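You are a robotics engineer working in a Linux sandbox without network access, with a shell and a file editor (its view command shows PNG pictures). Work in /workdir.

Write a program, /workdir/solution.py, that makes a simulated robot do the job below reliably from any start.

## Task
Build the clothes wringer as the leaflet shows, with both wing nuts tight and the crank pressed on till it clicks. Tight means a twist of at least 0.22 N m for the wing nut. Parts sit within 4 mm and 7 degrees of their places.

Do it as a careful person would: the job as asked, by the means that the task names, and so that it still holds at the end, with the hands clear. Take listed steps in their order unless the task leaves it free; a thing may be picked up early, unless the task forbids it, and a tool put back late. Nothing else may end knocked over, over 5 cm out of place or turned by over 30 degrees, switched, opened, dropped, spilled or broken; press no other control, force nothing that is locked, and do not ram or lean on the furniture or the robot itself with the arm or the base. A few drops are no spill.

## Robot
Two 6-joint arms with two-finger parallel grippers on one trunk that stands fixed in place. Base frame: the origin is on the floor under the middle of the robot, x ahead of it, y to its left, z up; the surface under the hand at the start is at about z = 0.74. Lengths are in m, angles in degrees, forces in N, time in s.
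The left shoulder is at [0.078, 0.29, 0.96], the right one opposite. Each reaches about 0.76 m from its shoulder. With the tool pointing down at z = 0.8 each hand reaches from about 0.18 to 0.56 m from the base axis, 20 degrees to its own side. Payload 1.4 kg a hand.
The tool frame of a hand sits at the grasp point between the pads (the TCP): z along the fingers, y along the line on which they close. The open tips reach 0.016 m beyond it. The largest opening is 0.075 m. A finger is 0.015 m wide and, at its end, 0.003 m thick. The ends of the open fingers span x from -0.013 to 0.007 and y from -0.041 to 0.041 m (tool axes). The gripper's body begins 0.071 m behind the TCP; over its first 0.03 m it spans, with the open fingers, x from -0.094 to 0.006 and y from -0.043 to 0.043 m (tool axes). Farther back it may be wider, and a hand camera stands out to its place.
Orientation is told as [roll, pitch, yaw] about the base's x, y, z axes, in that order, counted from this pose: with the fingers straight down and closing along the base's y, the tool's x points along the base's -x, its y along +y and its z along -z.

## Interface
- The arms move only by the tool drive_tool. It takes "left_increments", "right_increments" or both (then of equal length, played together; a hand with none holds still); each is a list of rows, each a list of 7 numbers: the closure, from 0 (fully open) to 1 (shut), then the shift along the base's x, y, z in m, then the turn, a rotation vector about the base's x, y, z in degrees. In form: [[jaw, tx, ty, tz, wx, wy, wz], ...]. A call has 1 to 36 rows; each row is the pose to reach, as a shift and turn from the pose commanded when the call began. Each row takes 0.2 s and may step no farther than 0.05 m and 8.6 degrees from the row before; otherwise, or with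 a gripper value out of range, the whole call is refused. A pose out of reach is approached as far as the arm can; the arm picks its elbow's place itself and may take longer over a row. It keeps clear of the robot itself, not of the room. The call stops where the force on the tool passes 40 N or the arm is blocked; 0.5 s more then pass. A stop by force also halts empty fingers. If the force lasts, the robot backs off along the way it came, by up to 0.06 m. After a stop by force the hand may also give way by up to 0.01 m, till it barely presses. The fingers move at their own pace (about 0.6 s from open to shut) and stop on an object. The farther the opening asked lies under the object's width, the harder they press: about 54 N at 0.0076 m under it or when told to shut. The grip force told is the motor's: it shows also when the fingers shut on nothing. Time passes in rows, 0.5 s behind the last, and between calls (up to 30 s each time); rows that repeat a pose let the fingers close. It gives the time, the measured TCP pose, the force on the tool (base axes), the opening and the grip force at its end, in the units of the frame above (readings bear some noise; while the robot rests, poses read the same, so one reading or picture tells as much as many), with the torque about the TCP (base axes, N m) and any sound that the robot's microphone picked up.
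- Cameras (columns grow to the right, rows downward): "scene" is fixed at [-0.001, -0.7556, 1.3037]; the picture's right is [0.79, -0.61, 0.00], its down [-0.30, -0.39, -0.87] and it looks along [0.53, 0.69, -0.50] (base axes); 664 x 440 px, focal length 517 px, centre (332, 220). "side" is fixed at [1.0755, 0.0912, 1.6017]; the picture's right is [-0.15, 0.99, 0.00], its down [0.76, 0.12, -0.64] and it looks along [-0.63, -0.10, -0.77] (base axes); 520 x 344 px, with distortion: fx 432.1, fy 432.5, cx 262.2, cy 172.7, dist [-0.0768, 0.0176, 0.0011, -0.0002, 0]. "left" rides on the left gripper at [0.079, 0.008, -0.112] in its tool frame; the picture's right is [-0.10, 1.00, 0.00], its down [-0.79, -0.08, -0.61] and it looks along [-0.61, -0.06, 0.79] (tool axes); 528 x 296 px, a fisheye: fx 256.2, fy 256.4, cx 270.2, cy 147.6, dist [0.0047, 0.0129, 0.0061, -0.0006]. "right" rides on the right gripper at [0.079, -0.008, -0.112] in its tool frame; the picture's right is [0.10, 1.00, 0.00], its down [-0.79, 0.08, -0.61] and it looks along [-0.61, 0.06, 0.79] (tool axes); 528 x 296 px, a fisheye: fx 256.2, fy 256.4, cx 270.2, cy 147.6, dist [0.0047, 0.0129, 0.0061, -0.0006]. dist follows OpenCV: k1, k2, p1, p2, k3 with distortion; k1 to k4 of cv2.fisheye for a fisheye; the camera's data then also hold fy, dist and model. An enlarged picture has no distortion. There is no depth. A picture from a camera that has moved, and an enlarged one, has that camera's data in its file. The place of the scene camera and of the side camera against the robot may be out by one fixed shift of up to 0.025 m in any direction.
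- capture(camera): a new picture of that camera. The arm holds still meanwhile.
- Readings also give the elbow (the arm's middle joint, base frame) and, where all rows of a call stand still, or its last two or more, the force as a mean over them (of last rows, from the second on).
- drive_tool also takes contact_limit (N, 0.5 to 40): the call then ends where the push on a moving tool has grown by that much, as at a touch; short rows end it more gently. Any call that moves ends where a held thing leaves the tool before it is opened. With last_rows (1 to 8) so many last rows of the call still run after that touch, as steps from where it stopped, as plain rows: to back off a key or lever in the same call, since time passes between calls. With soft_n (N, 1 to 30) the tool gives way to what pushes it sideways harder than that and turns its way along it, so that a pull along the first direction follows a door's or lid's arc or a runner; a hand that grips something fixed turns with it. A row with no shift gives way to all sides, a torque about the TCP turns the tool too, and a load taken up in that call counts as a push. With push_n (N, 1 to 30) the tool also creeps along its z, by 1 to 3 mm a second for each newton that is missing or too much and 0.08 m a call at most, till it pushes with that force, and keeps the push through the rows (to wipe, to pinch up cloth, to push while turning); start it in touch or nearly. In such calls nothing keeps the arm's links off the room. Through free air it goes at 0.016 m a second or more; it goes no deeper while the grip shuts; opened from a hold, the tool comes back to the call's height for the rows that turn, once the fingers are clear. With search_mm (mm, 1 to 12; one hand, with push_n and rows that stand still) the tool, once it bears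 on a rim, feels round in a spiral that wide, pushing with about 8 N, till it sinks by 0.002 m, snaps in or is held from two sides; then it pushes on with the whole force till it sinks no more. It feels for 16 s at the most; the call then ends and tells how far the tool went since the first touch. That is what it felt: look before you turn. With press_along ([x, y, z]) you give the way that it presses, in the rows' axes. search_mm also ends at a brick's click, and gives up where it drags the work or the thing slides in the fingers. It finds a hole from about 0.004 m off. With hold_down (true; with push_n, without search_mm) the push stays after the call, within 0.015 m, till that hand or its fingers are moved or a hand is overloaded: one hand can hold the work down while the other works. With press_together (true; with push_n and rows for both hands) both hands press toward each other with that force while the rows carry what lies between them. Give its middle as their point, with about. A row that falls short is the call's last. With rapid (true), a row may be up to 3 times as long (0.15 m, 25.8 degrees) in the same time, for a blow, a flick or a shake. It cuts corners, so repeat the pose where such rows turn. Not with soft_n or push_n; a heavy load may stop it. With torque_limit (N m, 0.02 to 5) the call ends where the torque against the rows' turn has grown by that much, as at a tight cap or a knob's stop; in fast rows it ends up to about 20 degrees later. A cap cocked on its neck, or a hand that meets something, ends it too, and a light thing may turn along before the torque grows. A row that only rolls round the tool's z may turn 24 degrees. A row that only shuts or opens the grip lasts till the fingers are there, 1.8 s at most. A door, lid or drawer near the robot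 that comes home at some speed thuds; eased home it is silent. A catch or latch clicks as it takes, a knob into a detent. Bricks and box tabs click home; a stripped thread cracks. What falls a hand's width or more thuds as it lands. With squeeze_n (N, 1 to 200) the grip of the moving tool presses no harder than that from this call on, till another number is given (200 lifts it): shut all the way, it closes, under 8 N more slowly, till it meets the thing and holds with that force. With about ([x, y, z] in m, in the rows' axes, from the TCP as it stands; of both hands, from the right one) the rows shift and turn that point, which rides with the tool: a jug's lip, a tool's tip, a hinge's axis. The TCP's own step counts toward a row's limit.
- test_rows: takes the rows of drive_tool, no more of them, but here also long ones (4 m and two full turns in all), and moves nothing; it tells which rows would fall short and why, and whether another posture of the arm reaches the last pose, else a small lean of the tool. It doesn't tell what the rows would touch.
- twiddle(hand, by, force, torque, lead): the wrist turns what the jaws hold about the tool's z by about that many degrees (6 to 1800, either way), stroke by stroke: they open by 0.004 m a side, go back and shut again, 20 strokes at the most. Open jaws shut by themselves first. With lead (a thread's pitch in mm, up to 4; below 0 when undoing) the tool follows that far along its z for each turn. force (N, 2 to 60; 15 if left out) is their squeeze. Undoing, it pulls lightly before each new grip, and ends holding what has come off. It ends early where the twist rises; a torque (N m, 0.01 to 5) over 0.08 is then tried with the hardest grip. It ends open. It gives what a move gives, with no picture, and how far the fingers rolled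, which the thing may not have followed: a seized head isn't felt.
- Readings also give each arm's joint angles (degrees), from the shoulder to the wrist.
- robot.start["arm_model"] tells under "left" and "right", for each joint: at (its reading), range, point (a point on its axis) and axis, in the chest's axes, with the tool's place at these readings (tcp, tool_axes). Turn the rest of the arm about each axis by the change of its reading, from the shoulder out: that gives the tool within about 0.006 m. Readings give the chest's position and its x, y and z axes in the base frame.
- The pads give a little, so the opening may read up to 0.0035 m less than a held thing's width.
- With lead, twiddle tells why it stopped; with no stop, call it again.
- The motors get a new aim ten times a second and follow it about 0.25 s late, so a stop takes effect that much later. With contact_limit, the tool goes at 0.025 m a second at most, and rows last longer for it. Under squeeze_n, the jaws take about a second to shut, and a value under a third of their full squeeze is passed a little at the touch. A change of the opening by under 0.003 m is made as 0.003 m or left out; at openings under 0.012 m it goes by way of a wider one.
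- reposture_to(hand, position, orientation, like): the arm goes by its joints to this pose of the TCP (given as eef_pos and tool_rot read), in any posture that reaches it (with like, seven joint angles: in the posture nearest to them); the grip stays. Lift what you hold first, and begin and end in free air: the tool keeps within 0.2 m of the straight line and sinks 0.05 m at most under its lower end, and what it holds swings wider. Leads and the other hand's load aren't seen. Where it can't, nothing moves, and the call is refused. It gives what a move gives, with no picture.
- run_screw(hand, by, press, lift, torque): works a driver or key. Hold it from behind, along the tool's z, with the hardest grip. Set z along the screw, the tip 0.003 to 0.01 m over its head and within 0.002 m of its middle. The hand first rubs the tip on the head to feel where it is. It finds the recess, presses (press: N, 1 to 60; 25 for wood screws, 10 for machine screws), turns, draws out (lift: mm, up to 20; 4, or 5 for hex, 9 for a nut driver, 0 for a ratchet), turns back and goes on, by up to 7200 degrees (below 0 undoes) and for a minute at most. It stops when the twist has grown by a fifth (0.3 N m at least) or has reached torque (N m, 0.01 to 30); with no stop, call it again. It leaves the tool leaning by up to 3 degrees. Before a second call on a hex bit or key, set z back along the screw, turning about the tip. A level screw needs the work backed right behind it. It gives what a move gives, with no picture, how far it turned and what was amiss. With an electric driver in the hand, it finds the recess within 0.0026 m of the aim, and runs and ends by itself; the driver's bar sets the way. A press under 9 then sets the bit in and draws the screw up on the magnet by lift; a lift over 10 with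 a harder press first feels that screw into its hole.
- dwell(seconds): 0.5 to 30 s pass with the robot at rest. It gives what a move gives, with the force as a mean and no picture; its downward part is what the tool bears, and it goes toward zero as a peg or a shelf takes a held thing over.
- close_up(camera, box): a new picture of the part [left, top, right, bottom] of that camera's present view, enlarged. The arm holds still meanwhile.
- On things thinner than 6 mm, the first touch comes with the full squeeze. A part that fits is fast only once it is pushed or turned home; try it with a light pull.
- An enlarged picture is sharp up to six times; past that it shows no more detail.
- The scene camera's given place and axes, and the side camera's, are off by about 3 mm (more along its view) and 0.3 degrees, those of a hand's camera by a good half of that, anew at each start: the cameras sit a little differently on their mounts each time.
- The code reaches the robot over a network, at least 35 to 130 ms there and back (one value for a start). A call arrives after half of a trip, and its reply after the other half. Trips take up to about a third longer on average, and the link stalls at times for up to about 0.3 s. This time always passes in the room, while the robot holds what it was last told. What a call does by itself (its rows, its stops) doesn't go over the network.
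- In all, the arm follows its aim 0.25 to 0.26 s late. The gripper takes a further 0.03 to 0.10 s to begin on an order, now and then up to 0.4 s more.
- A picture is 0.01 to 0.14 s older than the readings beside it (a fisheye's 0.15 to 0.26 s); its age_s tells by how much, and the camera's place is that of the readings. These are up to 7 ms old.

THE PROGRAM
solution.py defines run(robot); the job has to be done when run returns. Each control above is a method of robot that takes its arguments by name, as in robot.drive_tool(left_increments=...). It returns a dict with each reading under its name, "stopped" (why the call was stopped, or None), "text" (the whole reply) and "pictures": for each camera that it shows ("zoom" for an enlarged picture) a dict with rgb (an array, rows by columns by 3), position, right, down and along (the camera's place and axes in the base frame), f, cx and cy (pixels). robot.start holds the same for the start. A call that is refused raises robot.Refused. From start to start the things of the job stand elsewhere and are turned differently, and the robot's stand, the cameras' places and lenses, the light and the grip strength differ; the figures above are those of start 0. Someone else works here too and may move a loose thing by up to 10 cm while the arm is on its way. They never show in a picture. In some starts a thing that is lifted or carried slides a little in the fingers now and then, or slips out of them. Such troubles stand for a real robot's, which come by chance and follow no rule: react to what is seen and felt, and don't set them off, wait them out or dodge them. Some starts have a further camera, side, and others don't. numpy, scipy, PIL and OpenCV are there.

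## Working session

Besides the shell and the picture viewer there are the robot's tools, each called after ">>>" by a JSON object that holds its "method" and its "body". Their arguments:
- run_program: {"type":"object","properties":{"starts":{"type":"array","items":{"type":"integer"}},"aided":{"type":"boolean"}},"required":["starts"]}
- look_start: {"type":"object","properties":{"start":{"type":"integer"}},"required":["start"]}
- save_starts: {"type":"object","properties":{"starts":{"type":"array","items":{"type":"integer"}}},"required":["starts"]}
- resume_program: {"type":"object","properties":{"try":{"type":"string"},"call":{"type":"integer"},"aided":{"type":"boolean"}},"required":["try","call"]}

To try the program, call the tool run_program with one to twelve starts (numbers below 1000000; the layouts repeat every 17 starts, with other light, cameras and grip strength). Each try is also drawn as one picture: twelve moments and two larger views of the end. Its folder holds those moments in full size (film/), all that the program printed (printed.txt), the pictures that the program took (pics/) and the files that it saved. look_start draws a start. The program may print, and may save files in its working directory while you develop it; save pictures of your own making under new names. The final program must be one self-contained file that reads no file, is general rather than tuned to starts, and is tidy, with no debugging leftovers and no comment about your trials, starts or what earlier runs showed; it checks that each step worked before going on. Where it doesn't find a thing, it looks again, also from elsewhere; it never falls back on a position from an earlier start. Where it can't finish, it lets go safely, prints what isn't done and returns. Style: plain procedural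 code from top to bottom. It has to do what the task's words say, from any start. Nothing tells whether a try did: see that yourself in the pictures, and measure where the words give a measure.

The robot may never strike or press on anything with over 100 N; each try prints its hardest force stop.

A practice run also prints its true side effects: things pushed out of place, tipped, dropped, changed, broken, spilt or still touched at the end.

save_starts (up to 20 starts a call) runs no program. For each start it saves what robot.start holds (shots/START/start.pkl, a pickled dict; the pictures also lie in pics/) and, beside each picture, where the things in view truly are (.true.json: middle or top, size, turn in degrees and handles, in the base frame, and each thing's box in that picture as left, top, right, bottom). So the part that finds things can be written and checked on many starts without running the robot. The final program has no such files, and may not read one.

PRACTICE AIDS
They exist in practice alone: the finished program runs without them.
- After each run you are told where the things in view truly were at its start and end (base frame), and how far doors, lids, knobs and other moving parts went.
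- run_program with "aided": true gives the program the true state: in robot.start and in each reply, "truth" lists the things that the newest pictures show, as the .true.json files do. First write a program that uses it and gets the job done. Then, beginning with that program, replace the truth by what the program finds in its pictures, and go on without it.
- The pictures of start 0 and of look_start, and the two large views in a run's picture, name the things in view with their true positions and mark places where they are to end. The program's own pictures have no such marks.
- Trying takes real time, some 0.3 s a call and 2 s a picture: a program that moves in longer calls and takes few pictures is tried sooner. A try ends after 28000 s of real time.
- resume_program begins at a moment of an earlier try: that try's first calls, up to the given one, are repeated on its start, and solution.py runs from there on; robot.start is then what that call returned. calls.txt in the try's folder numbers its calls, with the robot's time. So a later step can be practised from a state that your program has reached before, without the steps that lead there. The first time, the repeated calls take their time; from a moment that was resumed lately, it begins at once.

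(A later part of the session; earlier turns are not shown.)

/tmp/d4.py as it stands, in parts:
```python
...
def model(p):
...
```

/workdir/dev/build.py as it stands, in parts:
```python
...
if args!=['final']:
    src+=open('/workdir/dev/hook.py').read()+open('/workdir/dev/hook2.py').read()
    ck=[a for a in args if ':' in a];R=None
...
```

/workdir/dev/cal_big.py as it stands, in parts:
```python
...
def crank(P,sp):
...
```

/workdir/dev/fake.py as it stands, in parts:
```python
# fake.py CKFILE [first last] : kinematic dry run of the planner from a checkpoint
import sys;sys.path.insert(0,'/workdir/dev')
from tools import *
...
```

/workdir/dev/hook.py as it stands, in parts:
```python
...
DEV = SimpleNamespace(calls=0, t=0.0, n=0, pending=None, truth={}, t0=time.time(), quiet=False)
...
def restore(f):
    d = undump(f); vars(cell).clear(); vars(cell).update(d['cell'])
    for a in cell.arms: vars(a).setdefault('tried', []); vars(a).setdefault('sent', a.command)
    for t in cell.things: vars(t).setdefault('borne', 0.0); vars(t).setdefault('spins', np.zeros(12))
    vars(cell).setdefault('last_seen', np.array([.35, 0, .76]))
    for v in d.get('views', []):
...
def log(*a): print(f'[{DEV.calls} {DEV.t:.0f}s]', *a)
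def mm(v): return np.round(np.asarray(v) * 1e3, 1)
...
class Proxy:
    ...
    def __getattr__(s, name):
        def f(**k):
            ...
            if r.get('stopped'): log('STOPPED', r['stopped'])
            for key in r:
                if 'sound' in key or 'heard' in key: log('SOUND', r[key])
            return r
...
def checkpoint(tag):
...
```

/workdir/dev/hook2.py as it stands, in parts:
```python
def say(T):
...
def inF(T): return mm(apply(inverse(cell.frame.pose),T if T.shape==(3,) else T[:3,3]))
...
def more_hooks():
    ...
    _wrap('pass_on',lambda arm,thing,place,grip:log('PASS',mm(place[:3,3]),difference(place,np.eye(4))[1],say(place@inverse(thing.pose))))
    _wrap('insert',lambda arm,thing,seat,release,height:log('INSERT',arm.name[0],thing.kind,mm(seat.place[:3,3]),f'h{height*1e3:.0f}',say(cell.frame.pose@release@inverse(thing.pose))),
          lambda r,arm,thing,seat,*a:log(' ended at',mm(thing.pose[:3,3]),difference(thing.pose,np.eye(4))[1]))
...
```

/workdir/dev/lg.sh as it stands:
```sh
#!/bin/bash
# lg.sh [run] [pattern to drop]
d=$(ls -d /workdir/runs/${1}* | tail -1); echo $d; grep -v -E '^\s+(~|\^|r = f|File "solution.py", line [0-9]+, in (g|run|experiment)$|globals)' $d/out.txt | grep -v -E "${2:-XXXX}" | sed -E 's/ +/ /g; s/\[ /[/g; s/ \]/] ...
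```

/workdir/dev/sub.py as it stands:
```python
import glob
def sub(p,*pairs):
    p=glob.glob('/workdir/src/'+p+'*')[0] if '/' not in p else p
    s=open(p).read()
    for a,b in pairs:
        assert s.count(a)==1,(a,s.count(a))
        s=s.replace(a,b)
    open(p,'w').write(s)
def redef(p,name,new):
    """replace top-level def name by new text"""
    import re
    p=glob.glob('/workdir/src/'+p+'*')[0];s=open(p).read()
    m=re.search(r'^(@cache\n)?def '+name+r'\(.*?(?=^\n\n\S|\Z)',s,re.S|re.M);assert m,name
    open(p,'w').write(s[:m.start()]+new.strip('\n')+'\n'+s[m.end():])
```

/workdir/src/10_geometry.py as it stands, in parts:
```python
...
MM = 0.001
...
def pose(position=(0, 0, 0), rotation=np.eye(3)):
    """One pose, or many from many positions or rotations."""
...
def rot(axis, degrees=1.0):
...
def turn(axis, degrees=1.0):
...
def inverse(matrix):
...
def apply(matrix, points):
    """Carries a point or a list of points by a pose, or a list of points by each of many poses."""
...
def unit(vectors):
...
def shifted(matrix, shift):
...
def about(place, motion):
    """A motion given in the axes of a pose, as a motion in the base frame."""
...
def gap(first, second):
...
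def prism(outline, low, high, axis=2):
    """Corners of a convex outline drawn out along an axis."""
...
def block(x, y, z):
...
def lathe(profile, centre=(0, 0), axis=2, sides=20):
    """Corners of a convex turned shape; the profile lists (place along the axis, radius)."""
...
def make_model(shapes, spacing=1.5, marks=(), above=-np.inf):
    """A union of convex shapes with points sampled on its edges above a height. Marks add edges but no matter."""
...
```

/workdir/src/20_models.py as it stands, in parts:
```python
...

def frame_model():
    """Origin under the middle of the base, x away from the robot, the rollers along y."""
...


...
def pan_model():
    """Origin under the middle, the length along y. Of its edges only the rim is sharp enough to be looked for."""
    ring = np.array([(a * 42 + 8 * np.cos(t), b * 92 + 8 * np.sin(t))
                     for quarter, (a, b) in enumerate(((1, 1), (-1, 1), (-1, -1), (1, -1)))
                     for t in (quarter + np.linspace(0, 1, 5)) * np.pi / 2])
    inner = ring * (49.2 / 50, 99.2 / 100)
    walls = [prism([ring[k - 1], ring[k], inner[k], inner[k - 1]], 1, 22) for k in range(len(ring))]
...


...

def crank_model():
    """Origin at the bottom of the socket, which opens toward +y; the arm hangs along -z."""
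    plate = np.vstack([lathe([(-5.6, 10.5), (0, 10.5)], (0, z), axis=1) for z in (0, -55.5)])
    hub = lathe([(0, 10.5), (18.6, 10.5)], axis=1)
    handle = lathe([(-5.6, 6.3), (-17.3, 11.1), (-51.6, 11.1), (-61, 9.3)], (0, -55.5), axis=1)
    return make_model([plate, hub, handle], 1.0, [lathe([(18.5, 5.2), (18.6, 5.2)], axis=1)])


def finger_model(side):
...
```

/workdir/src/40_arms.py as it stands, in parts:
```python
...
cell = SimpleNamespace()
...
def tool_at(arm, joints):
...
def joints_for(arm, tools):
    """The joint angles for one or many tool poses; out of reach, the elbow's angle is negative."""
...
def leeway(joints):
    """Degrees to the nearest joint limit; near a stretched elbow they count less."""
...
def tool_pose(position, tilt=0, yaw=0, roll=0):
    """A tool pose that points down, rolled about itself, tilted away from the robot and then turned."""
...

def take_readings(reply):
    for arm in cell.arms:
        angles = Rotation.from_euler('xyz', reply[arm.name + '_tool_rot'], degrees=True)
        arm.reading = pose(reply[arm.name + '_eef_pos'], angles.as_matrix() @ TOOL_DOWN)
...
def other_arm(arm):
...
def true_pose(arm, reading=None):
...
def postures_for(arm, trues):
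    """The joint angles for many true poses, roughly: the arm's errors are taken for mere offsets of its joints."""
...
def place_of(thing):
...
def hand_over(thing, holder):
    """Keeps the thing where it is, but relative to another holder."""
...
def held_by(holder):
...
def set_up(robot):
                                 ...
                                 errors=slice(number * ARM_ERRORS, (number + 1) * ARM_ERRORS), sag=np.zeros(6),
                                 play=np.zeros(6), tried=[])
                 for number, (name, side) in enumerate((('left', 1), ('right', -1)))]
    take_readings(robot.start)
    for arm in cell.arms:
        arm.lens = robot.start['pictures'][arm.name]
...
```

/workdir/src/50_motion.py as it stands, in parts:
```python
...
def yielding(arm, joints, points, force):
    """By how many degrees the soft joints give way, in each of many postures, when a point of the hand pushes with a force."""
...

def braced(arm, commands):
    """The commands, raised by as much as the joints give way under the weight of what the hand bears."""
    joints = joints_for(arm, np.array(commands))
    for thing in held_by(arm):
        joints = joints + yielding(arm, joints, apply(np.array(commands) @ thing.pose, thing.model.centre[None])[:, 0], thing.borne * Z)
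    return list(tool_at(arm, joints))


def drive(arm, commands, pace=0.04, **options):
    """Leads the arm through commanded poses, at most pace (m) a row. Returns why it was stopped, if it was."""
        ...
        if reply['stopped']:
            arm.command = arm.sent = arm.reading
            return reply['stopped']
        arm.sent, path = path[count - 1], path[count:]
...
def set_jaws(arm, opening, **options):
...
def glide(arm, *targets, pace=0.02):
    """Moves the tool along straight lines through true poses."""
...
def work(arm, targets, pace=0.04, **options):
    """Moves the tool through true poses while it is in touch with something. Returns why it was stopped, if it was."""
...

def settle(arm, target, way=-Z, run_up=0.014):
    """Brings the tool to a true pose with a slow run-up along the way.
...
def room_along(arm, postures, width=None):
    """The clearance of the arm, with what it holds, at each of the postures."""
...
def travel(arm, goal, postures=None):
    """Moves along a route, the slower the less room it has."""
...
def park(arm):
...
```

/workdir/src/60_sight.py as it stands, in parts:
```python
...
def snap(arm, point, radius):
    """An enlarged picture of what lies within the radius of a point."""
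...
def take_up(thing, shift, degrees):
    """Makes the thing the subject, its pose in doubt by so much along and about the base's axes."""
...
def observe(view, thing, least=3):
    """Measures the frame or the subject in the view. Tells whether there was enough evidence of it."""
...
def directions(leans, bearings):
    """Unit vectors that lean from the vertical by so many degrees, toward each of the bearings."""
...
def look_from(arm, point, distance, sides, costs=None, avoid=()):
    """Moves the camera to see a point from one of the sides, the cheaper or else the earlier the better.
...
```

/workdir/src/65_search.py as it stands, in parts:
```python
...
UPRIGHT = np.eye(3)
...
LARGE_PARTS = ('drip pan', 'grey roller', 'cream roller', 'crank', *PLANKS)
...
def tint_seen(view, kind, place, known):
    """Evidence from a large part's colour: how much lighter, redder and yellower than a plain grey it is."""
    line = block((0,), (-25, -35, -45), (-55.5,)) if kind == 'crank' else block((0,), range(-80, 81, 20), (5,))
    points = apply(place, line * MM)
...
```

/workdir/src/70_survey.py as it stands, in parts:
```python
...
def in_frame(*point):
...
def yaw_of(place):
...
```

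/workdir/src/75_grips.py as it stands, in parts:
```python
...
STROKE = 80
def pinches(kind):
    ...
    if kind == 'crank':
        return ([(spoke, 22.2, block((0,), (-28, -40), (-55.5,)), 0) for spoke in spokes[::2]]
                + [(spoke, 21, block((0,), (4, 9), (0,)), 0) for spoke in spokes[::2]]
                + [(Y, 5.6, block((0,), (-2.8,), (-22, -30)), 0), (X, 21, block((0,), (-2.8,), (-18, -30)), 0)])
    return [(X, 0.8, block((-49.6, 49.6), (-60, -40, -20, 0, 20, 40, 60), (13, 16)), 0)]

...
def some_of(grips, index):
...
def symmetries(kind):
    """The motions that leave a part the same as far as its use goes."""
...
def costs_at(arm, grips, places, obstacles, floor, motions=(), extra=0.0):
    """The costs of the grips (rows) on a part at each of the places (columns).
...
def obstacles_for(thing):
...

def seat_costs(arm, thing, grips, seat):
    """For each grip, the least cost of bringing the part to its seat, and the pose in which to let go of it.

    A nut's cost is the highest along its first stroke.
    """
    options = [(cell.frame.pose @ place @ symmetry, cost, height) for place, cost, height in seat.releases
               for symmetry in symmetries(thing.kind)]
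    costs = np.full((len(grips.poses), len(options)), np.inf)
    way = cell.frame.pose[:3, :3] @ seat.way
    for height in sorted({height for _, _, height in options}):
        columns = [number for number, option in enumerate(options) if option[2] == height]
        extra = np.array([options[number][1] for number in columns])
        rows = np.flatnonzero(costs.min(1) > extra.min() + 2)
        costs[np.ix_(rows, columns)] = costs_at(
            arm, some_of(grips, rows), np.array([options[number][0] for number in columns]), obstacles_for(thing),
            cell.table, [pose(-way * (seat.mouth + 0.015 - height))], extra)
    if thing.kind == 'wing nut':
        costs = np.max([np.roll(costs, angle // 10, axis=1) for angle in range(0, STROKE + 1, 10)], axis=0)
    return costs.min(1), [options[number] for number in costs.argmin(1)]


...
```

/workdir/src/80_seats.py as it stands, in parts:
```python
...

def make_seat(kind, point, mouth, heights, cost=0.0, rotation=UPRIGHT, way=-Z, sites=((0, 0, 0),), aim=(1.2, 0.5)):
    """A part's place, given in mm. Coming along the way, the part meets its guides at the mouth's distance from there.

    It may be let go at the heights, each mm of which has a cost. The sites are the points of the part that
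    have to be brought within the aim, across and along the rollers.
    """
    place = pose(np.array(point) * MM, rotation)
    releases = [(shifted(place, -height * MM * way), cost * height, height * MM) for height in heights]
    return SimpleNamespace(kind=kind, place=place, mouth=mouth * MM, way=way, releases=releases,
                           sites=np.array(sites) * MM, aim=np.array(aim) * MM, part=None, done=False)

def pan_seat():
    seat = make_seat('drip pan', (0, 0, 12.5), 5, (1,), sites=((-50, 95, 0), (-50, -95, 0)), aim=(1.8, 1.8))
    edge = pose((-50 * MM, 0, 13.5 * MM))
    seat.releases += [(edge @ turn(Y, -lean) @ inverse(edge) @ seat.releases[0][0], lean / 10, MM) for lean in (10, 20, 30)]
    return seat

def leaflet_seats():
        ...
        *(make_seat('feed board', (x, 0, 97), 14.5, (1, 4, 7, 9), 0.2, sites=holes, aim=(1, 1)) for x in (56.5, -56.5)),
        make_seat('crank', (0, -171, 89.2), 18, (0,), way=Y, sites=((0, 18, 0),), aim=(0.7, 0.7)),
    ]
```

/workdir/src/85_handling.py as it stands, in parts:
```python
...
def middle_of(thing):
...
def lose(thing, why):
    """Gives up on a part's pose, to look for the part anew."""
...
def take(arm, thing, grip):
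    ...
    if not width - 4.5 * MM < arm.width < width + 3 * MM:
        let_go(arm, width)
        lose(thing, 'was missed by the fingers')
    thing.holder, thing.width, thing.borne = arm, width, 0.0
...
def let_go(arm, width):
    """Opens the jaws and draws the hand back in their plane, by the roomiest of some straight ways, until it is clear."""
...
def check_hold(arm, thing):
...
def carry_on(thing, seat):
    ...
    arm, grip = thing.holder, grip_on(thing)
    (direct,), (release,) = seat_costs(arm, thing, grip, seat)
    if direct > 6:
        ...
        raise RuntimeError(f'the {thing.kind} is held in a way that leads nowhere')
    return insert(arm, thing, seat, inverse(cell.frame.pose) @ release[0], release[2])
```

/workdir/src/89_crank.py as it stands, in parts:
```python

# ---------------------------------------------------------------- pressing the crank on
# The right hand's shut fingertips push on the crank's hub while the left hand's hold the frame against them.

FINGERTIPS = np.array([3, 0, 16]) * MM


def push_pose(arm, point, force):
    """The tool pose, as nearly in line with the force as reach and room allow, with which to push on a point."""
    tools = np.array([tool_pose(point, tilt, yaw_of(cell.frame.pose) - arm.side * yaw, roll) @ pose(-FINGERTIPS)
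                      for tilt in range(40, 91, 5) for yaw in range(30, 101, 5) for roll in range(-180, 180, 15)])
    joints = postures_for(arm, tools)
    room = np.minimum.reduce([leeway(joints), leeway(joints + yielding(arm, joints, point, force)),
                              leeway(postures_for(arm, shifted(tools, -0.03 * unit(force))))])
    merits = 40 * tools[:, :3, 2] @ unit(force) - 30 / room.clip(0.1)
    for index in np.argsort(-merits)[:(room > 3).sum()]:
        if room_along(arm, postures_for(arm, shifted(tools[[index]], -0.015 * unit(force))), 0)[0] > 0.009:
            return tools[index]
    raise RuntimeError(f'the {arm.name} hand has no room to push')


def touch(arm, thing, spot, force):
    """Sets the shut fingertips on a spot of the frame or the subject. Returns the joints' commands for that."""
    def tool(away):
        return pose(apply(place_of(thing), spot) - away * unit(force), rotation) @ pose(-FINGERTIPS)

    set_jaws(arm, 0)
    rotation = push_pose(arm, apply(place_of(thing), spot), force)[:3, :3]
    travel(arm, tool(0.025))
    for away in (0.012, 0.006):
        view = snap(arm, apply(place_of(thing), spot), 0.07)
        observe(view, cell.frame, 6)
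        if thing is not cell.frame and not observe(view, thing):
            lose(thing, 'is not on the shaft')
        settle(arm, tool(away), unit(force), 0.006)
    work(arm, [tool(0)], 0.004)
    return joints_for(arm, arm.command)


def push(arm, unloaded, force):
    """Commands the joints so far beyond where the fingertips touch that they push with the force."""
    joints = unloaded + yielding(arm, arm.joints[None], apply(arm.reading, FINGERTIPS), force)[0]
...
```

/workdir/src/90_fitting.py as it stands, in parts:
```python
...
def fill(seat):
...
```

View /workdir/v/s.png

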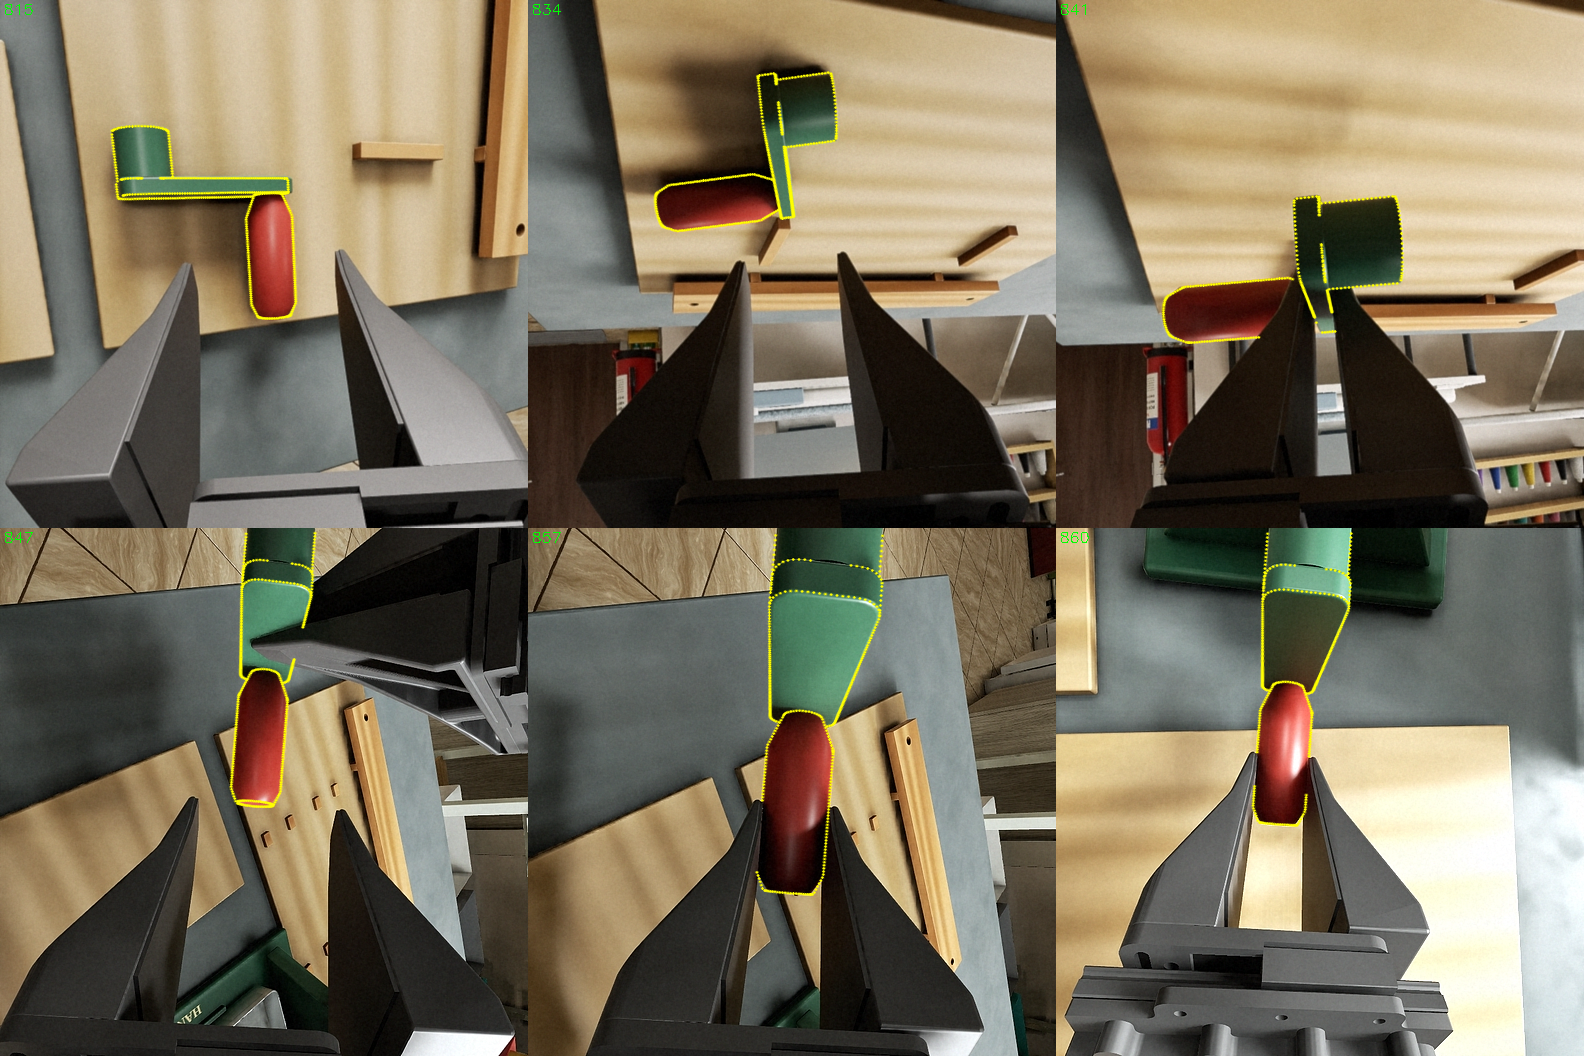

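```bash
cd /workdir; cat > /tmp/e.py <<'E'
import sys;sys.path.insert(0,'/workdir/dev')
from sub import *
sub('20',("""def frame_model():""","""def rounded(xs, ys, radius):
    \"\"\"The outline of a rectangle with rounded corners.\"\"\"
    corners = ((xs[1] - radius, ys[1] - radius), (xs[0] + radius, ys[1] - radius),
               (xs[0] + radius, ys[0] + radius), (xs[1] - radius, ys[0] + radius))
    return np.array([(x + radius * np.cos(angle), y + radius * np.sin(angle)) for quarter, (x, y) in enumerate(corners)
                     for angle in (quarter + np.linspace(0, 1, 5)) * np.pi / 2])


def frame_model():"""),("""    ring = np.array([(a * 42 + 8 * np.cos(t), b * 92 + 8 * np.sin(t))
                     for quarter, (a, b) in enumerate(((1, 1), (-1, 1), (-1, -1), (1, -1)))
                     for t in (quarter + np.linspace(0, 1, 5)) * np.pi / 2])
""","""    ring = rounded((-50, 50), (-100, 100), 8)
"""))
redef('20','crank_model','''
def crank_model():
    """Origin at the bottom of the socket, which opens toward +y; the arm hangs along -z."""
    plate = prism(rounded((-10.5, 10.5), (-61.5, 10.5), 5.2), -5.7, 0, axis=1)
    hub = lathe([(0, 10.7), (18.3, 10.7)], axis=1)
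    handle = lathe([(-5.7, 6.3), (-15.9, 10.6), (-55.6, 10.6), (-61.5, 8)], (0, -54.5), axis=1)
    return make_model([plate, hub, handle], 1.0, [lathe([(18.2, 6.2), (18.3, 6.2)], axis=1)])
''')
sub('65',("(-25, -35, -45), (-55.5,))","(-25, -35, -45), (-54.5,))"))
sub('75',("""        return ([(spoke, 22.2, block((0,), (-28, -40), (-55.5,)), 0) for spoke in spokes[::2]]
                + [(spoke, 21, block((0,), (4, 9), (0,)), 0) for spoke in spokes[::2]]
                + [(Y, 5.6, block((0,), (-2.8,), (-22, -30)), 0), (X, 21, block((0,), (-2.8,), (-18, -30)), 0)])
""","""        return ([(spoke, 21.2, block((0,), (-28, -40), (-54.5,)), spoke[0] ** 2) for spoke in spokes]
                + [(spoke, 21.4, block((0,), (4, 9), (0,)), 0) for spoke in spokes[::2]]
                + [(Y, 5.7, block((0,), (-2.8,), (-22, -30)), 0), (X, 21, block((0,), (-2.8,), (-18, -30)), 0)])
"""))
redef('50','braced','''
def braced(arm, commands):
    """The commands, changed by as much as the joints give way under the load that the hand bears or is to exert."""
    tools = np.array(commands)
    joints = joints_for(arm, tools)
    loads = [(apply(thing.pose, thing.model.centre), thing.borne * Z) for thing in held_by(arm)] + arm.thrusts
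    return list(tool_at(arm, joints + sum(yielding(arm, joints, apply(tools, point[None])[:, 0], force) for point, force in loads)))
''')
sub('50',("""            arm.command = arm.sent = arm.reading
            return reply['stopped']""","""            arm.command, arm.sent, arm.thrusts = arm.reading, arm.reading, []
            return reply['stopped']"""),
("""def settle(arm,""","""def relax(arm):
    \"\"\"Takes the push off the tool where it stands.\"\"\"
    arm.thrusts = []
    drive(arm, [tool_at(arm, arm.joints + arm.sag)] * 2, 0.01)


def settle(arm,"""))
sub('40',("play=np.zeros(6), tried=[])","play=np.zeros(6), thrusts=[], tried=[])"),
("""def take_readings(reply):
""","""def take_readings(reply):
    cell.clicked |= 'click' in reply['text'].lower()
"""),("""    take_readings(robot.start)
""","""    cell.clicked = False
    take_readings(robot.start)
"""))
sub('80',("make_seat('crank', (0, -171, 89.2), 18, (0,), way=Y, sites=((0, 18, 0),), aim=(0.7, 0.7)),","make_seat('crank', (0, -168, 89.2), 23, (6,), way=Y, sites=((0, 18, 0),), aim=(0.8, 0.8)),"),
("""    place = pose(np.array(point) * MM, rotation)
    releases = [(shifted(place, -height * MM * way), cost * height, height * MM) for height in heights]
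    return SimpleNamespace(kind=kind, place=place, mouth=mouth * MM, way=way, releases=releases,
""","""    releases = [(np.eye(4), cost * height, height * MM) for height in heights]
    return SimpleNamespace(kind=kind, place=pose(np.array(point) * MM), mouth=mouth * MM, way=way, releases=releases,
"""),("cost=0.0, rotation=UPRIGHT, way","cost=0.0, way"),
("""    edge = pose((-50 * MM, 0, 13.5 * MM))
    seat.releases += [(edge @ turn(Y, -lean) @ inverse(edge) @ seat.releases[0][0], lean / 10, MM) for lean in (10, 20, 30)]
""","""    seat.releases += [(about(pose(-0.05 * X), turn(Y, -lean)), lean / 10, MM) for lean in (10, 20, 30)]
"""),("It may be let go at the heights, each mm of which has a cost. The sites","It may be let go at the heights, each mm of which has a cost; a release is (lean, cost, height). The sites"))
redef('75','seat_costs','''
def seat_costs(arm, thing, grips, seat):
    """For each grip, the least cost of bringing the part to its seat, its pose there and the height at which to let go.

    A nut's cost is the highest along its first stroke.
    """
    options = [(seat.place @ lean @ symmetry, cost, height) for lean, cost, height in seat.releases for symmetry in symmetries(thing.kind)]
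    goals, extras, heights = map(np.array, zip(*options))
    costs = np.full((len(grips.poses), len(options)), np.inf)
    way = cell.frame.pose[:3, :3] @ seat.way
    for height in np.unique(heights):
        columns = np.flatnonzero(heights == height)
        rows = np.flatnonzero(costs.min(1) > extras[columns].min() + 2)
        costs[np.ix_(rows, columns)] = costs_at(
            arm, some_of(grips, rows), shifted(cell.frame.pose @ goals[columns], -height * way), obstacles_for(thing),
            cell.table, [pose(-way * (seat.mouth + 0.015 - height))], extras[columns])
    if thing.kind == 'wing nut':
        costs = np.max([np.roll(costs, angle // 10, axis=1) for angle in range(0, STROKE + 1, 10)], axis=0)
    return costs.min(1), goals[costs.argmin(1)], heights[costs.argmin(1)]
''')
sub('85',("(direct,), (release,) = seat_costs","(direct,), (seat.goal,), (seat.height,) = seat_costs"),
("return insert(arm, thing, seat, inverse(cell.frame.pose) @ release[0], release[2])","return insert(arm, thing, seat)"),
("""        let_go(arm, width)
        lose(thing, 'was missed by the fingers')""","""        found = arm.width
        let_go(arm, width)
        lose(thing, f'was missed by the fingers, which shut to {found / MM:.0f} mm')"""))
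redef('90','offsets','''
def part_at(seat, level):
    """The pose that is aimed at for the part at that distance from its place."""
    return cell.frame.pose @ shifted(seat.goal, seat.aside - level * seat.way)


def offsets(thing, seat, level):
    """How far the part's sites lie from where they are aimed at for a level, in the frame's axes."""
    symmetry = min(symmetries(thing.kind), key=lambda symmetry: gap(seat.place @ symmetry, seat.goal)[1])
    sites = apply(inverse(symmetry), seat.sites)
    return (apply(place_of(thing), sites) - apply(part_at(seat, level), sites)) @ cell.frame.pose[:3, :3]


def level_of(thing, seat):
    """How far the part's hindmost site has still to go."""
    return (-offsets(thing, seat, 0) @ seat.way).max()


def line_up(arm, thing, seat, cameras, level):
    for _ in range(6):
        settle(arm, part_at(seat, level) @ inverse(thing.pose), cell.frame.pose[:3, :3] @ seat.way)
        measure(cameras, thing, seat, level)
        if (np.abs(across(seat, offsets(thing, seat, level))) < seat.aim).all():
            break


def ease_in(arm, thing, seat, cameras, level):
    """Moves the part on to a level, a large one with a second push if it lags. Tells whether its guides have taken it."""
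    way = cell.frame.pose[:3, :3] @ seat.way
    for _ in range(1 + (thing.kind in LARGE_PARTS and thing.kind != 'crank')):
        drive(arm, [shifted(arm.command, (level_of(thing, seat) - level) * way)] * 3, 0.002)
        measure(cameras, thing, seat, level)
        if level_of(thing, seat) < level + 2 * MM:
            break
    if thing.kind == 'wing nut':
        return start_thread(arm, seat, part_at(seat, seat.height) @ inverse(thing.pose))
    if thing.kind == 'crank':
        return slide_on(arm, thing, seat, cameras)
    return level_of(thing, seat) < seat.mouth - 4 * MM


def slide_on(arm, crank, seat, cameras):
    """Pushes the held crank lightly along the shaft. Tells whether it got so far that it will hang there."""
    for force in (1.5, 3, 4.5, 6):
        if level_of(crank, seat) < seat.height:
            break
        arm.thrusts = [(crank.pose[:3, 3], force * cell.frame.pose[:3, 1])]
        drive(arm, [arm.command] * 3, 0.003)
        measure(cameras, crank, seat, seat.height)
    relax(arm)
    return level_of(crank, seat) < seat.height + 3 * MM
''')
redef('90','insert','''
def insert(arm, thing, seat):
    """Lines the held part up before its seat, eases it in as far as the height of its release and lets go.

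    If it lands on its guides instead, it is lifted and tried again, aimed a little aside.
    """
    def tool(level):
        return part_at(seat, level) @ inverse(thing.pose)

    park(other_arm(arm))
    seat.aside, hover, entered = np.zeros(3), seat.mouth + 4 * MM, max(seat.height, seat.mouth - 0.01)
    arm.tried.append(tool(seat.height))
    travel(arm, tool(hover + 0.014))
    check_hold(arm, thing)
    measure([arm], thing, seat, hover + 0.014)
    cameras = [other_arm(arm)] * post_watcher(arm, thing, seat, hover + 0.014, tool(seat.height)) + [arm]
    measure(cameras[:-1], thing, seat, hover + 0.014, 0.2)
    measure(cameras[:-1], thing, seat, hover + 0.014)
    for attempt in range(5):
        line_up(arm, thing, seat, cameras, hover)
        if ease_in(arm, thing, seat, cameras, entered):
            break
        miss = offsets(thing, seat, hover).mean(0) * (1 - np.abs(seat.way))
        seat.aside = rot(seat.way, 120) @ seat.aside if attempt else -seat.aim.mean() * unit(miss)
        glide(arm, shifted(true_pose(arm), -0.015 * cell.frame.pose[:3, :3] @ seat.way), pace=0.005)
        check_hold(arm, thing)
    else:
        raise RuntimeError(f'the {thing.kind} does not go in')
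    seat.aside = np.zeros(3)
    if seat.height < entered and thing.kind != 'crank':
        glide(arm, tool(seat.height), pace=0.006)
    if thing.borne > 2:
        thing.borne = 0.0
        drive(arm, [arm.command] * 2, 0.004)
    hand_over(thing, cell.frame)
    if thing.kind not in ('wing nut', 'crank'):
        thing.pose = min(seat.place @ symmetries(thing.kind), key=lambda place: gap(place, seat.goal)[1])
    seat.part = thing
    let_go(arm, thing.width)
    take_up(thing, 2 * MM, 2)
    measure(cameras, thing, seat, 0)
''')
open('/workdir/src/89_crank.py','w').write('''

# ---------------------------------------------------------------- pressing the crank on
# The right hand's shut fingertips push on the crank's hub while the left hand's hold the frame against them.

FINGERTIPS = np.array([3, 0, 16]) * MM
HUB_BACK = -5.7 * MM * Y
CHEEK = np.array([0, 134.7, 50]) * MM


def find_shaft(seat):
    """Moves the crank's seat onto the grey roller's axis, which has some play in the frame."""
    arm, roller = cell.arms[1], next(thing for thing in cell.things if thing.kind == 'grey roller')
    park(other_arm(arm))
    roller.pose = pose(89.2 * MM * Z)
    take_up(roller, np.array([1.5, 2.5, 0.7]) * MM, (0.2, 0.01, 0.5))
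    tip = in_frame(0, -0.155, 0.09)
    for leans, bearings in (((30, 40, 20), (260, 240, 220)), ((70, 60, 50), (220, 200, 240))):
        if look_from(arm, tip, 0.2, directions(leans, bearings)):
            view = snap(arm, tip, 0.06)
            observe(view, cell.frame, 6)
            observe(view, roller)
    seat.place[[0, 2], 3] = apply(roller.pose, -0.168 * Y)[[0, 2]]


def push_pose(arm, point, force):
    """The tool pose, as nearly in line with the force as reach and room allow, with which to push on a point."""
    tools = np.array([tool_pose(point, tilt, yaw_of(cell.frame.pose) - arm.side * yaw, roll) @ pose(-FINGERTIPS)
                      for tilt in range(40, 91, 5) for yaw in range(30, 101, 5) for roll in range(-180, 180, 15)])
    joints = postures_for(arm, tools)
    room = np.minimum.reduce([leeway(joints), leeway(joints + yielding(arm, joints, point, force)),
                              leeway(postures_for(arm, shifted(tools, -0.03 * unit(force))))])
    merits = 40 * tools[:, :3, 2] @ unit(force) - 30 / room.clip(0.1)
    for index in np.argsort(-merits)[:(room > 3).sum()]:
        if room_along(arm, postures_for(arm, shifted(tools[[index]], -0.015 * unit(force))), 0)[0] > 0.009:
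            return tools[index]
    raise RuntimeError(f'the {arm.name} hand has no room to push')


def touch(arm, thing, spot, force):
    """Sets the shut fingertips on a spot of the frame or the subject, ready to push with up to that force."""
    def tool(away):
        return pose(apply(place_of(thing), spot) - away * unit(force), rotation) @ pose(-FINGERTIPS)

    set_jaws(arm, 0)
    rotation = push_pose(arm, apply(place_of(thing), spot), force)[:3, :3]
    travel(arm, tool(0.025))
    for away in (0.012, 0.006):
        view = snap(arm, apply(place_of(thing), spot), 0.07)
        observe(view, cell.frame, 6)
        if thing is not cell.frame and not observe(view, thing):
            lose(thing, 'is not on the shaft')
        settle(arm, tool(away), unit(force), 0.006)
    work(arm, [tool(0)], 0.004)


def push(arm, force):
    arm.thrusts = [(FINGERTIPS, force)]
    return drive(arm, [arm.command] * 2, 0.008)
''')
sub('/workdir/dev/hook2.py',("""lambda arm,thing,seat,release,height:log('INSERT',arm.name[0],thing.kind,mm(seat.place[:3,3]),f'h{height*1e3:.0f}',say(cell.frame.pose@release@inverse(thing.pose)))""",
"""lambda arm,thing,seat:log('INSERT',arm.name[0],thing.kind,mm(seat.place[:3,3]),f'h{seat.height*1e3:.0f}',say(cell.frame.pose@seat.goal@inverse(thing.pose)))"""))
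sub('/workdir/dev/hook.py',("vars(a).setdefault('tried', []);","vars(a).setdefault('tried', []); vars(a).setdefault('thrusts', []);"),("    vars(cell).setdefault('last_seen'","    vars(cell).setdefault('clicked', False)\n    vars(cell).setdefault('last_seen'"),
("            for key in r:\n                if 'sound' in key or 'heard' in key: log('SOUND', r[key])","            for line in r.get('text', '').split('\\n'):\n                if any(w in line.lower() for w in ('sound', 'heard', 'click', 'thud', 'crack')): log('SOUND', line[:200])"))
E
python3 /tmp/e.py
cat > dev/x6.py <<'E'
def experiment(robot):
    for k in (12,13): cell.seats[k].part.pose[:3,3]=cell.seats[k].place[:3,3]
    seat=cell.seats[16];find_shaft(seat);log('shaft',mm(seat.place[:3,3]),mm(cell.subject.pose[:3,3]));fill(seat)
    left,right=cell.arms;crank=seat.part
    way=cell.frame.pose[:3,1]
    touch(left,cell.frame,CHEEK,-16*way);log('touch',say(true_pose(left)),inF(apply(true_pose(left),FINGERTIPS)),left.force)
    take_up(crank,4*MM,3)
    touch(right,crank,HUB_BACK,32*way);log('touch',say(true_pose(right)),inF(apply(true_pose(right),FINGERTIPS)),right.force,right.joints,inF(place_of(crank)))
    def pu(arm,f):
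        s=push(arm,f*way);log(arm.name,f,s,inF(apply(true_pose(arm),FINGERTIPS)),arm.force,arm.joints,joints_for(arm,arm.sent)-arm.joints);return s
    for f in (-6,-12): pu(left,f)
    for f in range(4,37,4):
        s=pu(right,f);t=DEV.reply['text']
        if f==4: log(t)
        view=snap(right,middle_of(crank),.07)
        if cell.clicked: log(t,[k for k in DEV.reply]);break
        if s: break
    relax(right);relax(left)
    glide(right,shifted(true_pose(right),-.03*way),pace=.008)
    glide(left,shifted(true_pose(left),.03*way),pace=.008)
    take_up(crank,4*MM,3);measure([right],crank,seat,0)
    checkpoint('pressed')
E
python3 dev/fake.py 0 16 17 2>&1 | grep -v -E " M | settle" | cut -c1-200 | head -14;python3 dev/build.py x6.py 033:809
```

```text
[1 3s] TAKE r crank [-177.  -235.1   20. ] w21 tilt15 yaw9 [  0.  -40.  -54.5]
[8 12s]  took 21.2  [-0.5 -1.   0. ] [-0.   0.   0.1]
[10 15s] PASS [309.1  27.5 909. ] [-23.51 -40.73 -56.77] tilt48 yaw93
[12 18s] TAKE l crank [-256.6  -11.6  149.7] w21 tilt57 yaw-110 [0. 9. 0.]
[19 27s]  took 21.4  [-0.   0.1  0.5] [0.1 0.  0. ]
[24 35s] PASS [278.4   0.  917. ] [ 0.  0. 90.] tilt40 yaw-0
[26 43s] TAKE r crank [-256.4  -11.5  149.7] w21 tilt48 yaw117 [  0.  -40.  -54.5]
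[33 53s]  took 21.2  [-0.  0.  0.] [0. 0. 0.]
[38 65s] INSERT r crank [   0.  -168.    89.2] h6 tilt48 yaw28
crank: the crank does not go in
[149 173s] INSERT r crank [   0.  -168.    89.2] h6 tilt48 yaw28
crank: the crank does not go in
[261 283s] INSERT r crank [   0.  -168.    89.2] h6 tilt48 yaw28
crank: the crank does not go in
/workdir/runs/033_start0/st/ck0809.pkl
```

>>> {"method": "resume_program", "body": {"try": "033_start0", "call": 809}}

```text
start 0: the program ran to its end; ended at 1582 s after 105 calls; force stops 1, the hardest at 41 N; side effects: none; picture: runs/037_start0/film.png
truly, at the start (base frame, m): wringer frame middle [0.555, 0.01, 0.843], turned -90.0 degrees; drip pan middle [0.555, -0.227, 0.759], turned 0.0 degrees; bottom bearing middle [0.428, 0.01, 0.758], turned 2.0 degrees; tall bearing middle [0.423, 0.156, 0.77], turned -90.0 degrees; pinned bearing middle [0.423, 0.098, 0.764], turned -90.0 degrees; coil spring middle [0.357, 0.084, 0.763], turned -55.0 degrees; feed board middle [0.495, 0.385, 0.761], turned 0.0 degrees; bottom bearing middle [0.334, 0.04, 0.758], turned -77.0 degrees; tall bearing middle [0.401, -0.138, 0.77], turned -56.0 degrees; pinned bearing middle [0.423, -0.078, 0.764], turned -90.0 degrees; coil spring middle [0.321, -0.039, 0.755], turned 87.0 degrees; feed board middle [0.495, -0.418, 0.761], turned 0.0 degrees; grey roller middle [0.493, 0.226, 0.77], turned -90.0 degrees; cream roller middle [0.495, 0.306, 0.77], turned -90.0 degrees; red bridge middle [0.537, -0.35, 0.762], turned -1.0 degrees; wing nut middle [0.36, 0.151, 0.756], turned -177.0 degrees
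truly, at the end (base frame, m): wringer frame middle [0.567, 0.043, 0.843], turned -96.0 degrees; drip pan middle [0.566, 0.044, 0.764], turned 84.0 degrees; bottom bearing middle [0.58, 0.168, 0.82], turned 84.0 degrees; tall bearing middle [0.58, 0.168, 0.853], turned -96.0 degrees; pinned bearing middle [0.58, 0.168, 0.891], turned -96.0 degrees; coil spring middle [0.581, 0.169, 0.909], turned 15.0 degrees; feed board middle [0.495, 0.389, 0.761], turned 0.0 degrees; bottom bearing middle [0.554, -0.081, 0.82], turned -96.0 degrees; tall bearing middle [0.554, -0.081, 0.853], turned -96.0 degrees; pinned bearing middle [0.554, -0.081, 0.891], turned -96.0 degrees; coil spring middle [0.554, -0.081, 0.909], turned -26.0 degrees; feed board middle [0.495, -0.418, 0.761], turned 0.0 degrees; grey roller middle [0.566, 0.032, 0.83], turned 174.0 degrees; cream roller middle [0.567, 0.046, 0.875], turned 174.0 degrees; red bridge middle [0.567, 0.044, 0.931], turned 84.0 degrees; wing nut middle [0.574, -0.083, 0.947], turned 65.0 degrees
```

```bash
cd /workdir; dev/lg.sh "" " fit " | cut -c1-300
```

```text
/workdir/runs/037_start0
[815 1436s] shaft [-0.3 -168. 89.1] [-0.2 1.2 89.1]
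[815 1436s] TAKE r crank [-159.6 -290.2 19.5] w6 tilt19 yaw-105 [0. -2.8 -22.]
[824 1451s] took 6.2 [-0.2 0. 0.4] [0. 0.2 0.]
[826 1452s] PASS [321.6 -100. 917.] [-0. -0. -90.] tilt72 yaw90
[828 1457s] TAKE l crank [-249.7 -173.2 145.5] w21 tilt76 yaw-102 [0. -40. -54.5]
[838 1474s] took 20.5 [1.4 -0.1 -0.4] [-0.1 0. -0.3]
[844 1484s] INSERT l crank [-0.3 -168. 89.1] h6 tilt76 yaw-16
[847 1490s] M l L41 [-1. -211.8 98.] [-0.5 -1. -0.7] v [2.7] F [-3. 4. 1.]
[850 1498s] M r L41 [2. -214.5 98.2] [-0.6 -0.7 -1.2] v [1.] F [-3. 6. 2.]
[851 1498s] M r L41 [2.4 -213.6 97.7] [-0.4 -0.5 -1.6] v [0.7] F [-3. 6. 2.]
[852 1501s] settle l [-0.4 2.4 -7.] [0.6 0.1 0.1]
[854 1501s] M rl L27 [-1. -193.6 82.3] [0.7 0.2 -0.] v [0.7] F [2. -5. -4.]
[855 1504s] settle l [-0.9 -0.1 -3.3] [0.2 0.3 -0.2]
[857 1504s] M rl L27 [-0.8 -195.5 86.] [0.3 0.3 -0.4] v [0.6] F [1. -2. -3.]
[858 1507s] settle l [-1.4 1.3 -1.2] [0.2 0.1 -0.1]
[860 1507s] M rl L27 [-1.5 -194. 88.] [0.2 0.1 -0.2] v [0.6] F [2. -4. -3.]
[861 1510s] settle l [1. 0.2 -0.2] [-0.2 -0.1 0.1]
[863 1510s] M rl L27 [0.5 -194.6 88.9] [-0.1 -0.1 0.1] v [0.6] F [3. -4. -4.]
[866 1513s] M rl L13 [-0.1 -181.4 88.4] [0. -0.2 -0.2] v [0.6] F [2. -4. -3.]
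[869 1516s] M rl L6 [-0.1 -173.7 88.6] [0.4 -0.6 1.1] v [0.4] F [2. -4. -2.]
[874 1522s] M rl L0 [1. -174.5 88.4] [2.9 0.1 0.3] v [0.6] F 
[874 1522s] ended at [1. -174.5 88.4] [2.88 0.07 0.32]
[874 1522s] == CK crank wall 150 cpu 16
[879 1538s] settle l [-2.2 -0.4 -2.4] [0.2 1.4 0.3]
[881 1541s] settle l [-0.2 -1.7 -3.] [0.2 0.1 0.1]
[882 1542s] touch tilt65 yaw-75 [1.5 135.5 49.] [3.9 2.3 -0.1]
[886 1551s] settle r [-4.4 -1.1 -10.4] [-0.5 2.6 0.1]
[888 1554s] settle r [-2.3 -0.3 -5.6] [-0.3 1.8 -0.1]
[889 1555s] touch tilt74 yaw50 [-3. -184.8 82.4] [-0.7 -0.3 1.1] [8.37 40.62 118.46 -47.43 41.06 -70.92] [0.1 -179.1 88.5]
[890 1557s] left -6 None [1.5 132.8 50.] [-0.6 6.2 -0.8] [5.49 71.02 41.51 47.97 -66.5 -5.88] [-2.61 -0.14 0.04 1.41 -2.86 0.14]
[891 1558s] left -12 None [2.5 130.4 52.7] [0.1 11.5 -1.] [5.21 70.65 41.67 47.62 -66.58 -5.83] [-4.92 0.39 0.23 2.25 -5.44 -0.49]
[892 1560s] right 4 None [-4.6 -180. 83.] [-1.3 -3.7 0.7] [8.8 40.91 118.38 -48.1 41.45 -70.68] [1.03 1.07 -0.67 -2.37 2.68 1.23]
[892 1560s] time_s: 1559.8
left_eef_pos: [0.58, 0.192, 0.8091]
left_tool_rot: [-67.3, -14.7, 7.6]
left_wrist_force: [2.2, 12.4, -1.2]
left_torque: [0.07, 0.02, -0.04]
left_gripper_width: 0.0
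left_finger_force: 41.0
left_joint angles: [-5.2, 70.6, 0.0, 55.4, 33.9, 23.5, 5.9]
left_elbow: [0.3279, 0.3241, 1.0471]
right_eef_pos: [0.5298, -0.1472, 0.8282]
right_tool_rot: [-71.3, -32.3, 132.0]
right_wrist_force: [-1.3, -3.7, 0.7]
right_torque: [0.0, -0.03, 0.0]
right_gripper_width: 0.0
right_finger_force: 38.4
right_joint angles: [8.8, 40.9, 0.0, 132.2, -61.9, 48.6, -70.7]
right_elbow: [0.2509, -0.2701, 1.1601]
right joints allow a turn about the tool's z of: [190.0, -40.0]
chest position: [-0.0, 0.0002, 0.9601]
chest axes: [[1.0, 0.0, 0.0], [0.0, 1.0, -0.0002], [0.0, 0.0002, 1.0]]
[894 1561s] right 8 None [-5. -178.2 83.3] [-2.9 -8.1 1.2] [8.96 40.95 118.3 -48.14 41.58 -70.56] [2.41 0.91 -0.98 -2.6 5.82 1.22]
[896 1563s] SOUND heard: snap
[896 1563s] right 12 None [-6.1 -175.1 84.] [-2.8 -12.6 1.] [9.13 40.97 118.15 -48.11 42.04 -70.54] [3.77 0.78 -1.24 -2.89 8.63 1.32]
[898 1565s] right 16 None [-6.9 -172. 84.2] [-5.2 -16.4 1.2] [9.27 40.97 117.97 -47.87 42.16 -70.73] [5.17 0.66 -1.47 -3.4 11.79 1.62]
[900 1566s] right 20 None [-7.7 -170.1 84.4] [-4. -20.8 2.2] [9.44 40.94 117.94 -47.8 42.19 -70.74] [6.53 0.58 -1.85 -3.74 15.04 1.75]
[902 1568s] right 24 None [-8.7 -168.8 84.7] [-6.6 -25.2 1.4] [9.53 40.84 117.96 -47.6 42.44 -70.99] [7.97 0.56 -2.27 -4.2 18.05 2.12]
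[904 1570s] right 28 None [-8.7 -166.9 85.] [-9.3 -30.1 2.9] [9.67 40.91 117.75 -47.49 42.62 -71.14] [9.36 0.37 -2.47 -4.57 21.15 2.38]
[906 1572s] right 32 None [-9.7 -165.1 85.] [-9.3 -34.8 3.7] [9.83 40.89 117.71 -47.41 42.81 -71.] [10.73 0.28 -2.83 -4.92 24.23 2.36]
[908 1573s] STOPPED stopped in row 4 (right hand): the force on the tool passed its limit at 41 N (the readings are from after the stop); the commanded pose is now the measured one
[908 1573s] right 36 stopped in row 4 (right hand): the force on the tool passed its limit at 41 N (the readings are from after the stop); the commanded pose is now the measured one [-2. -177.4 79.7] [-1.1 -2.8 -0.3] [10.01 40.64 117.99 -46.42 37.79 -71.81] [0. 0. 0. 0. 0. 0.]
Traceback (most recent call last):
RuntimeError: the left arm fell short of its goal
[914 1582s] END wall 312 cpu 24
```

```bash
cd /workdir; python3 dev/ov.py last 5 0.6 812-815 868 873 874 887 893-897 907 f11; dev/lg.sh "" | sed -n '/^\[81[0-5]/p;/^\[88[4-9]/p' | cut -c1-150
```

```text
[812 1429s] fit r frame 0.70 n293 x4 e81 [1.5 0.4 -1.5] [0.1 0.3 0.6]
[812 1429s] fit r grey roller 0.76 n65 x0 e22 [-0. 1.6 -0.8] [0.1 0. 0.]
[815 1436s] fit r frame 0.70 n205 x2 e57 [1.6 -0.8 0.4] [0.1 -0.2 0.1]
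[815 1436s] fit r grey roller 0.72 n69 x0 e20 [0.3 0.3 -0.1] [-0.1 0. 0.]
[815 1436s] shaft [-0.3 -168. 89.1] [-0.2 1.2 89.1]
[815 1436s] TAKE r crank [-159.6 -290.2 19.5] w6 tilt19 yaw-105 [0. -2.8 -22.]
[885 1548s] fit r frame 0.71 n108 x3 e30 [1.2 0.8 -2.] [-0.2 0.2 -0.4]
[885 1548s] fit r crank 0.76 n166 x3 e56 [-1.3 -6. 0.8] [-1.2 0.3 1.8]
[886 1551s] settle r [-4.4 -1.1 -10.4] [-0.5 2.6 0.1]
[887 1551s] fit r frame 0.74 n101 x1 e32 [0.1 0.9 -0.] [-0.1 0.2 -0.]
[887 1551s] fit r crank 0.76 n170 x5 e57 [-0.1 0.7 -0.2] [-0.4 0.5 -0.7]
[888 1554s] settle r [-2.3 -0.3 -5.6] [-0.3 1.8 -0.1]
[889 1555s] touch tilt74 yaw50 [-3. -184.8 82.4] [-0.7 -0.3 1.1] [8.37 40.62 118.46 -47.43 41.06 -70.92] [0.1 -179.1 88.5]
```

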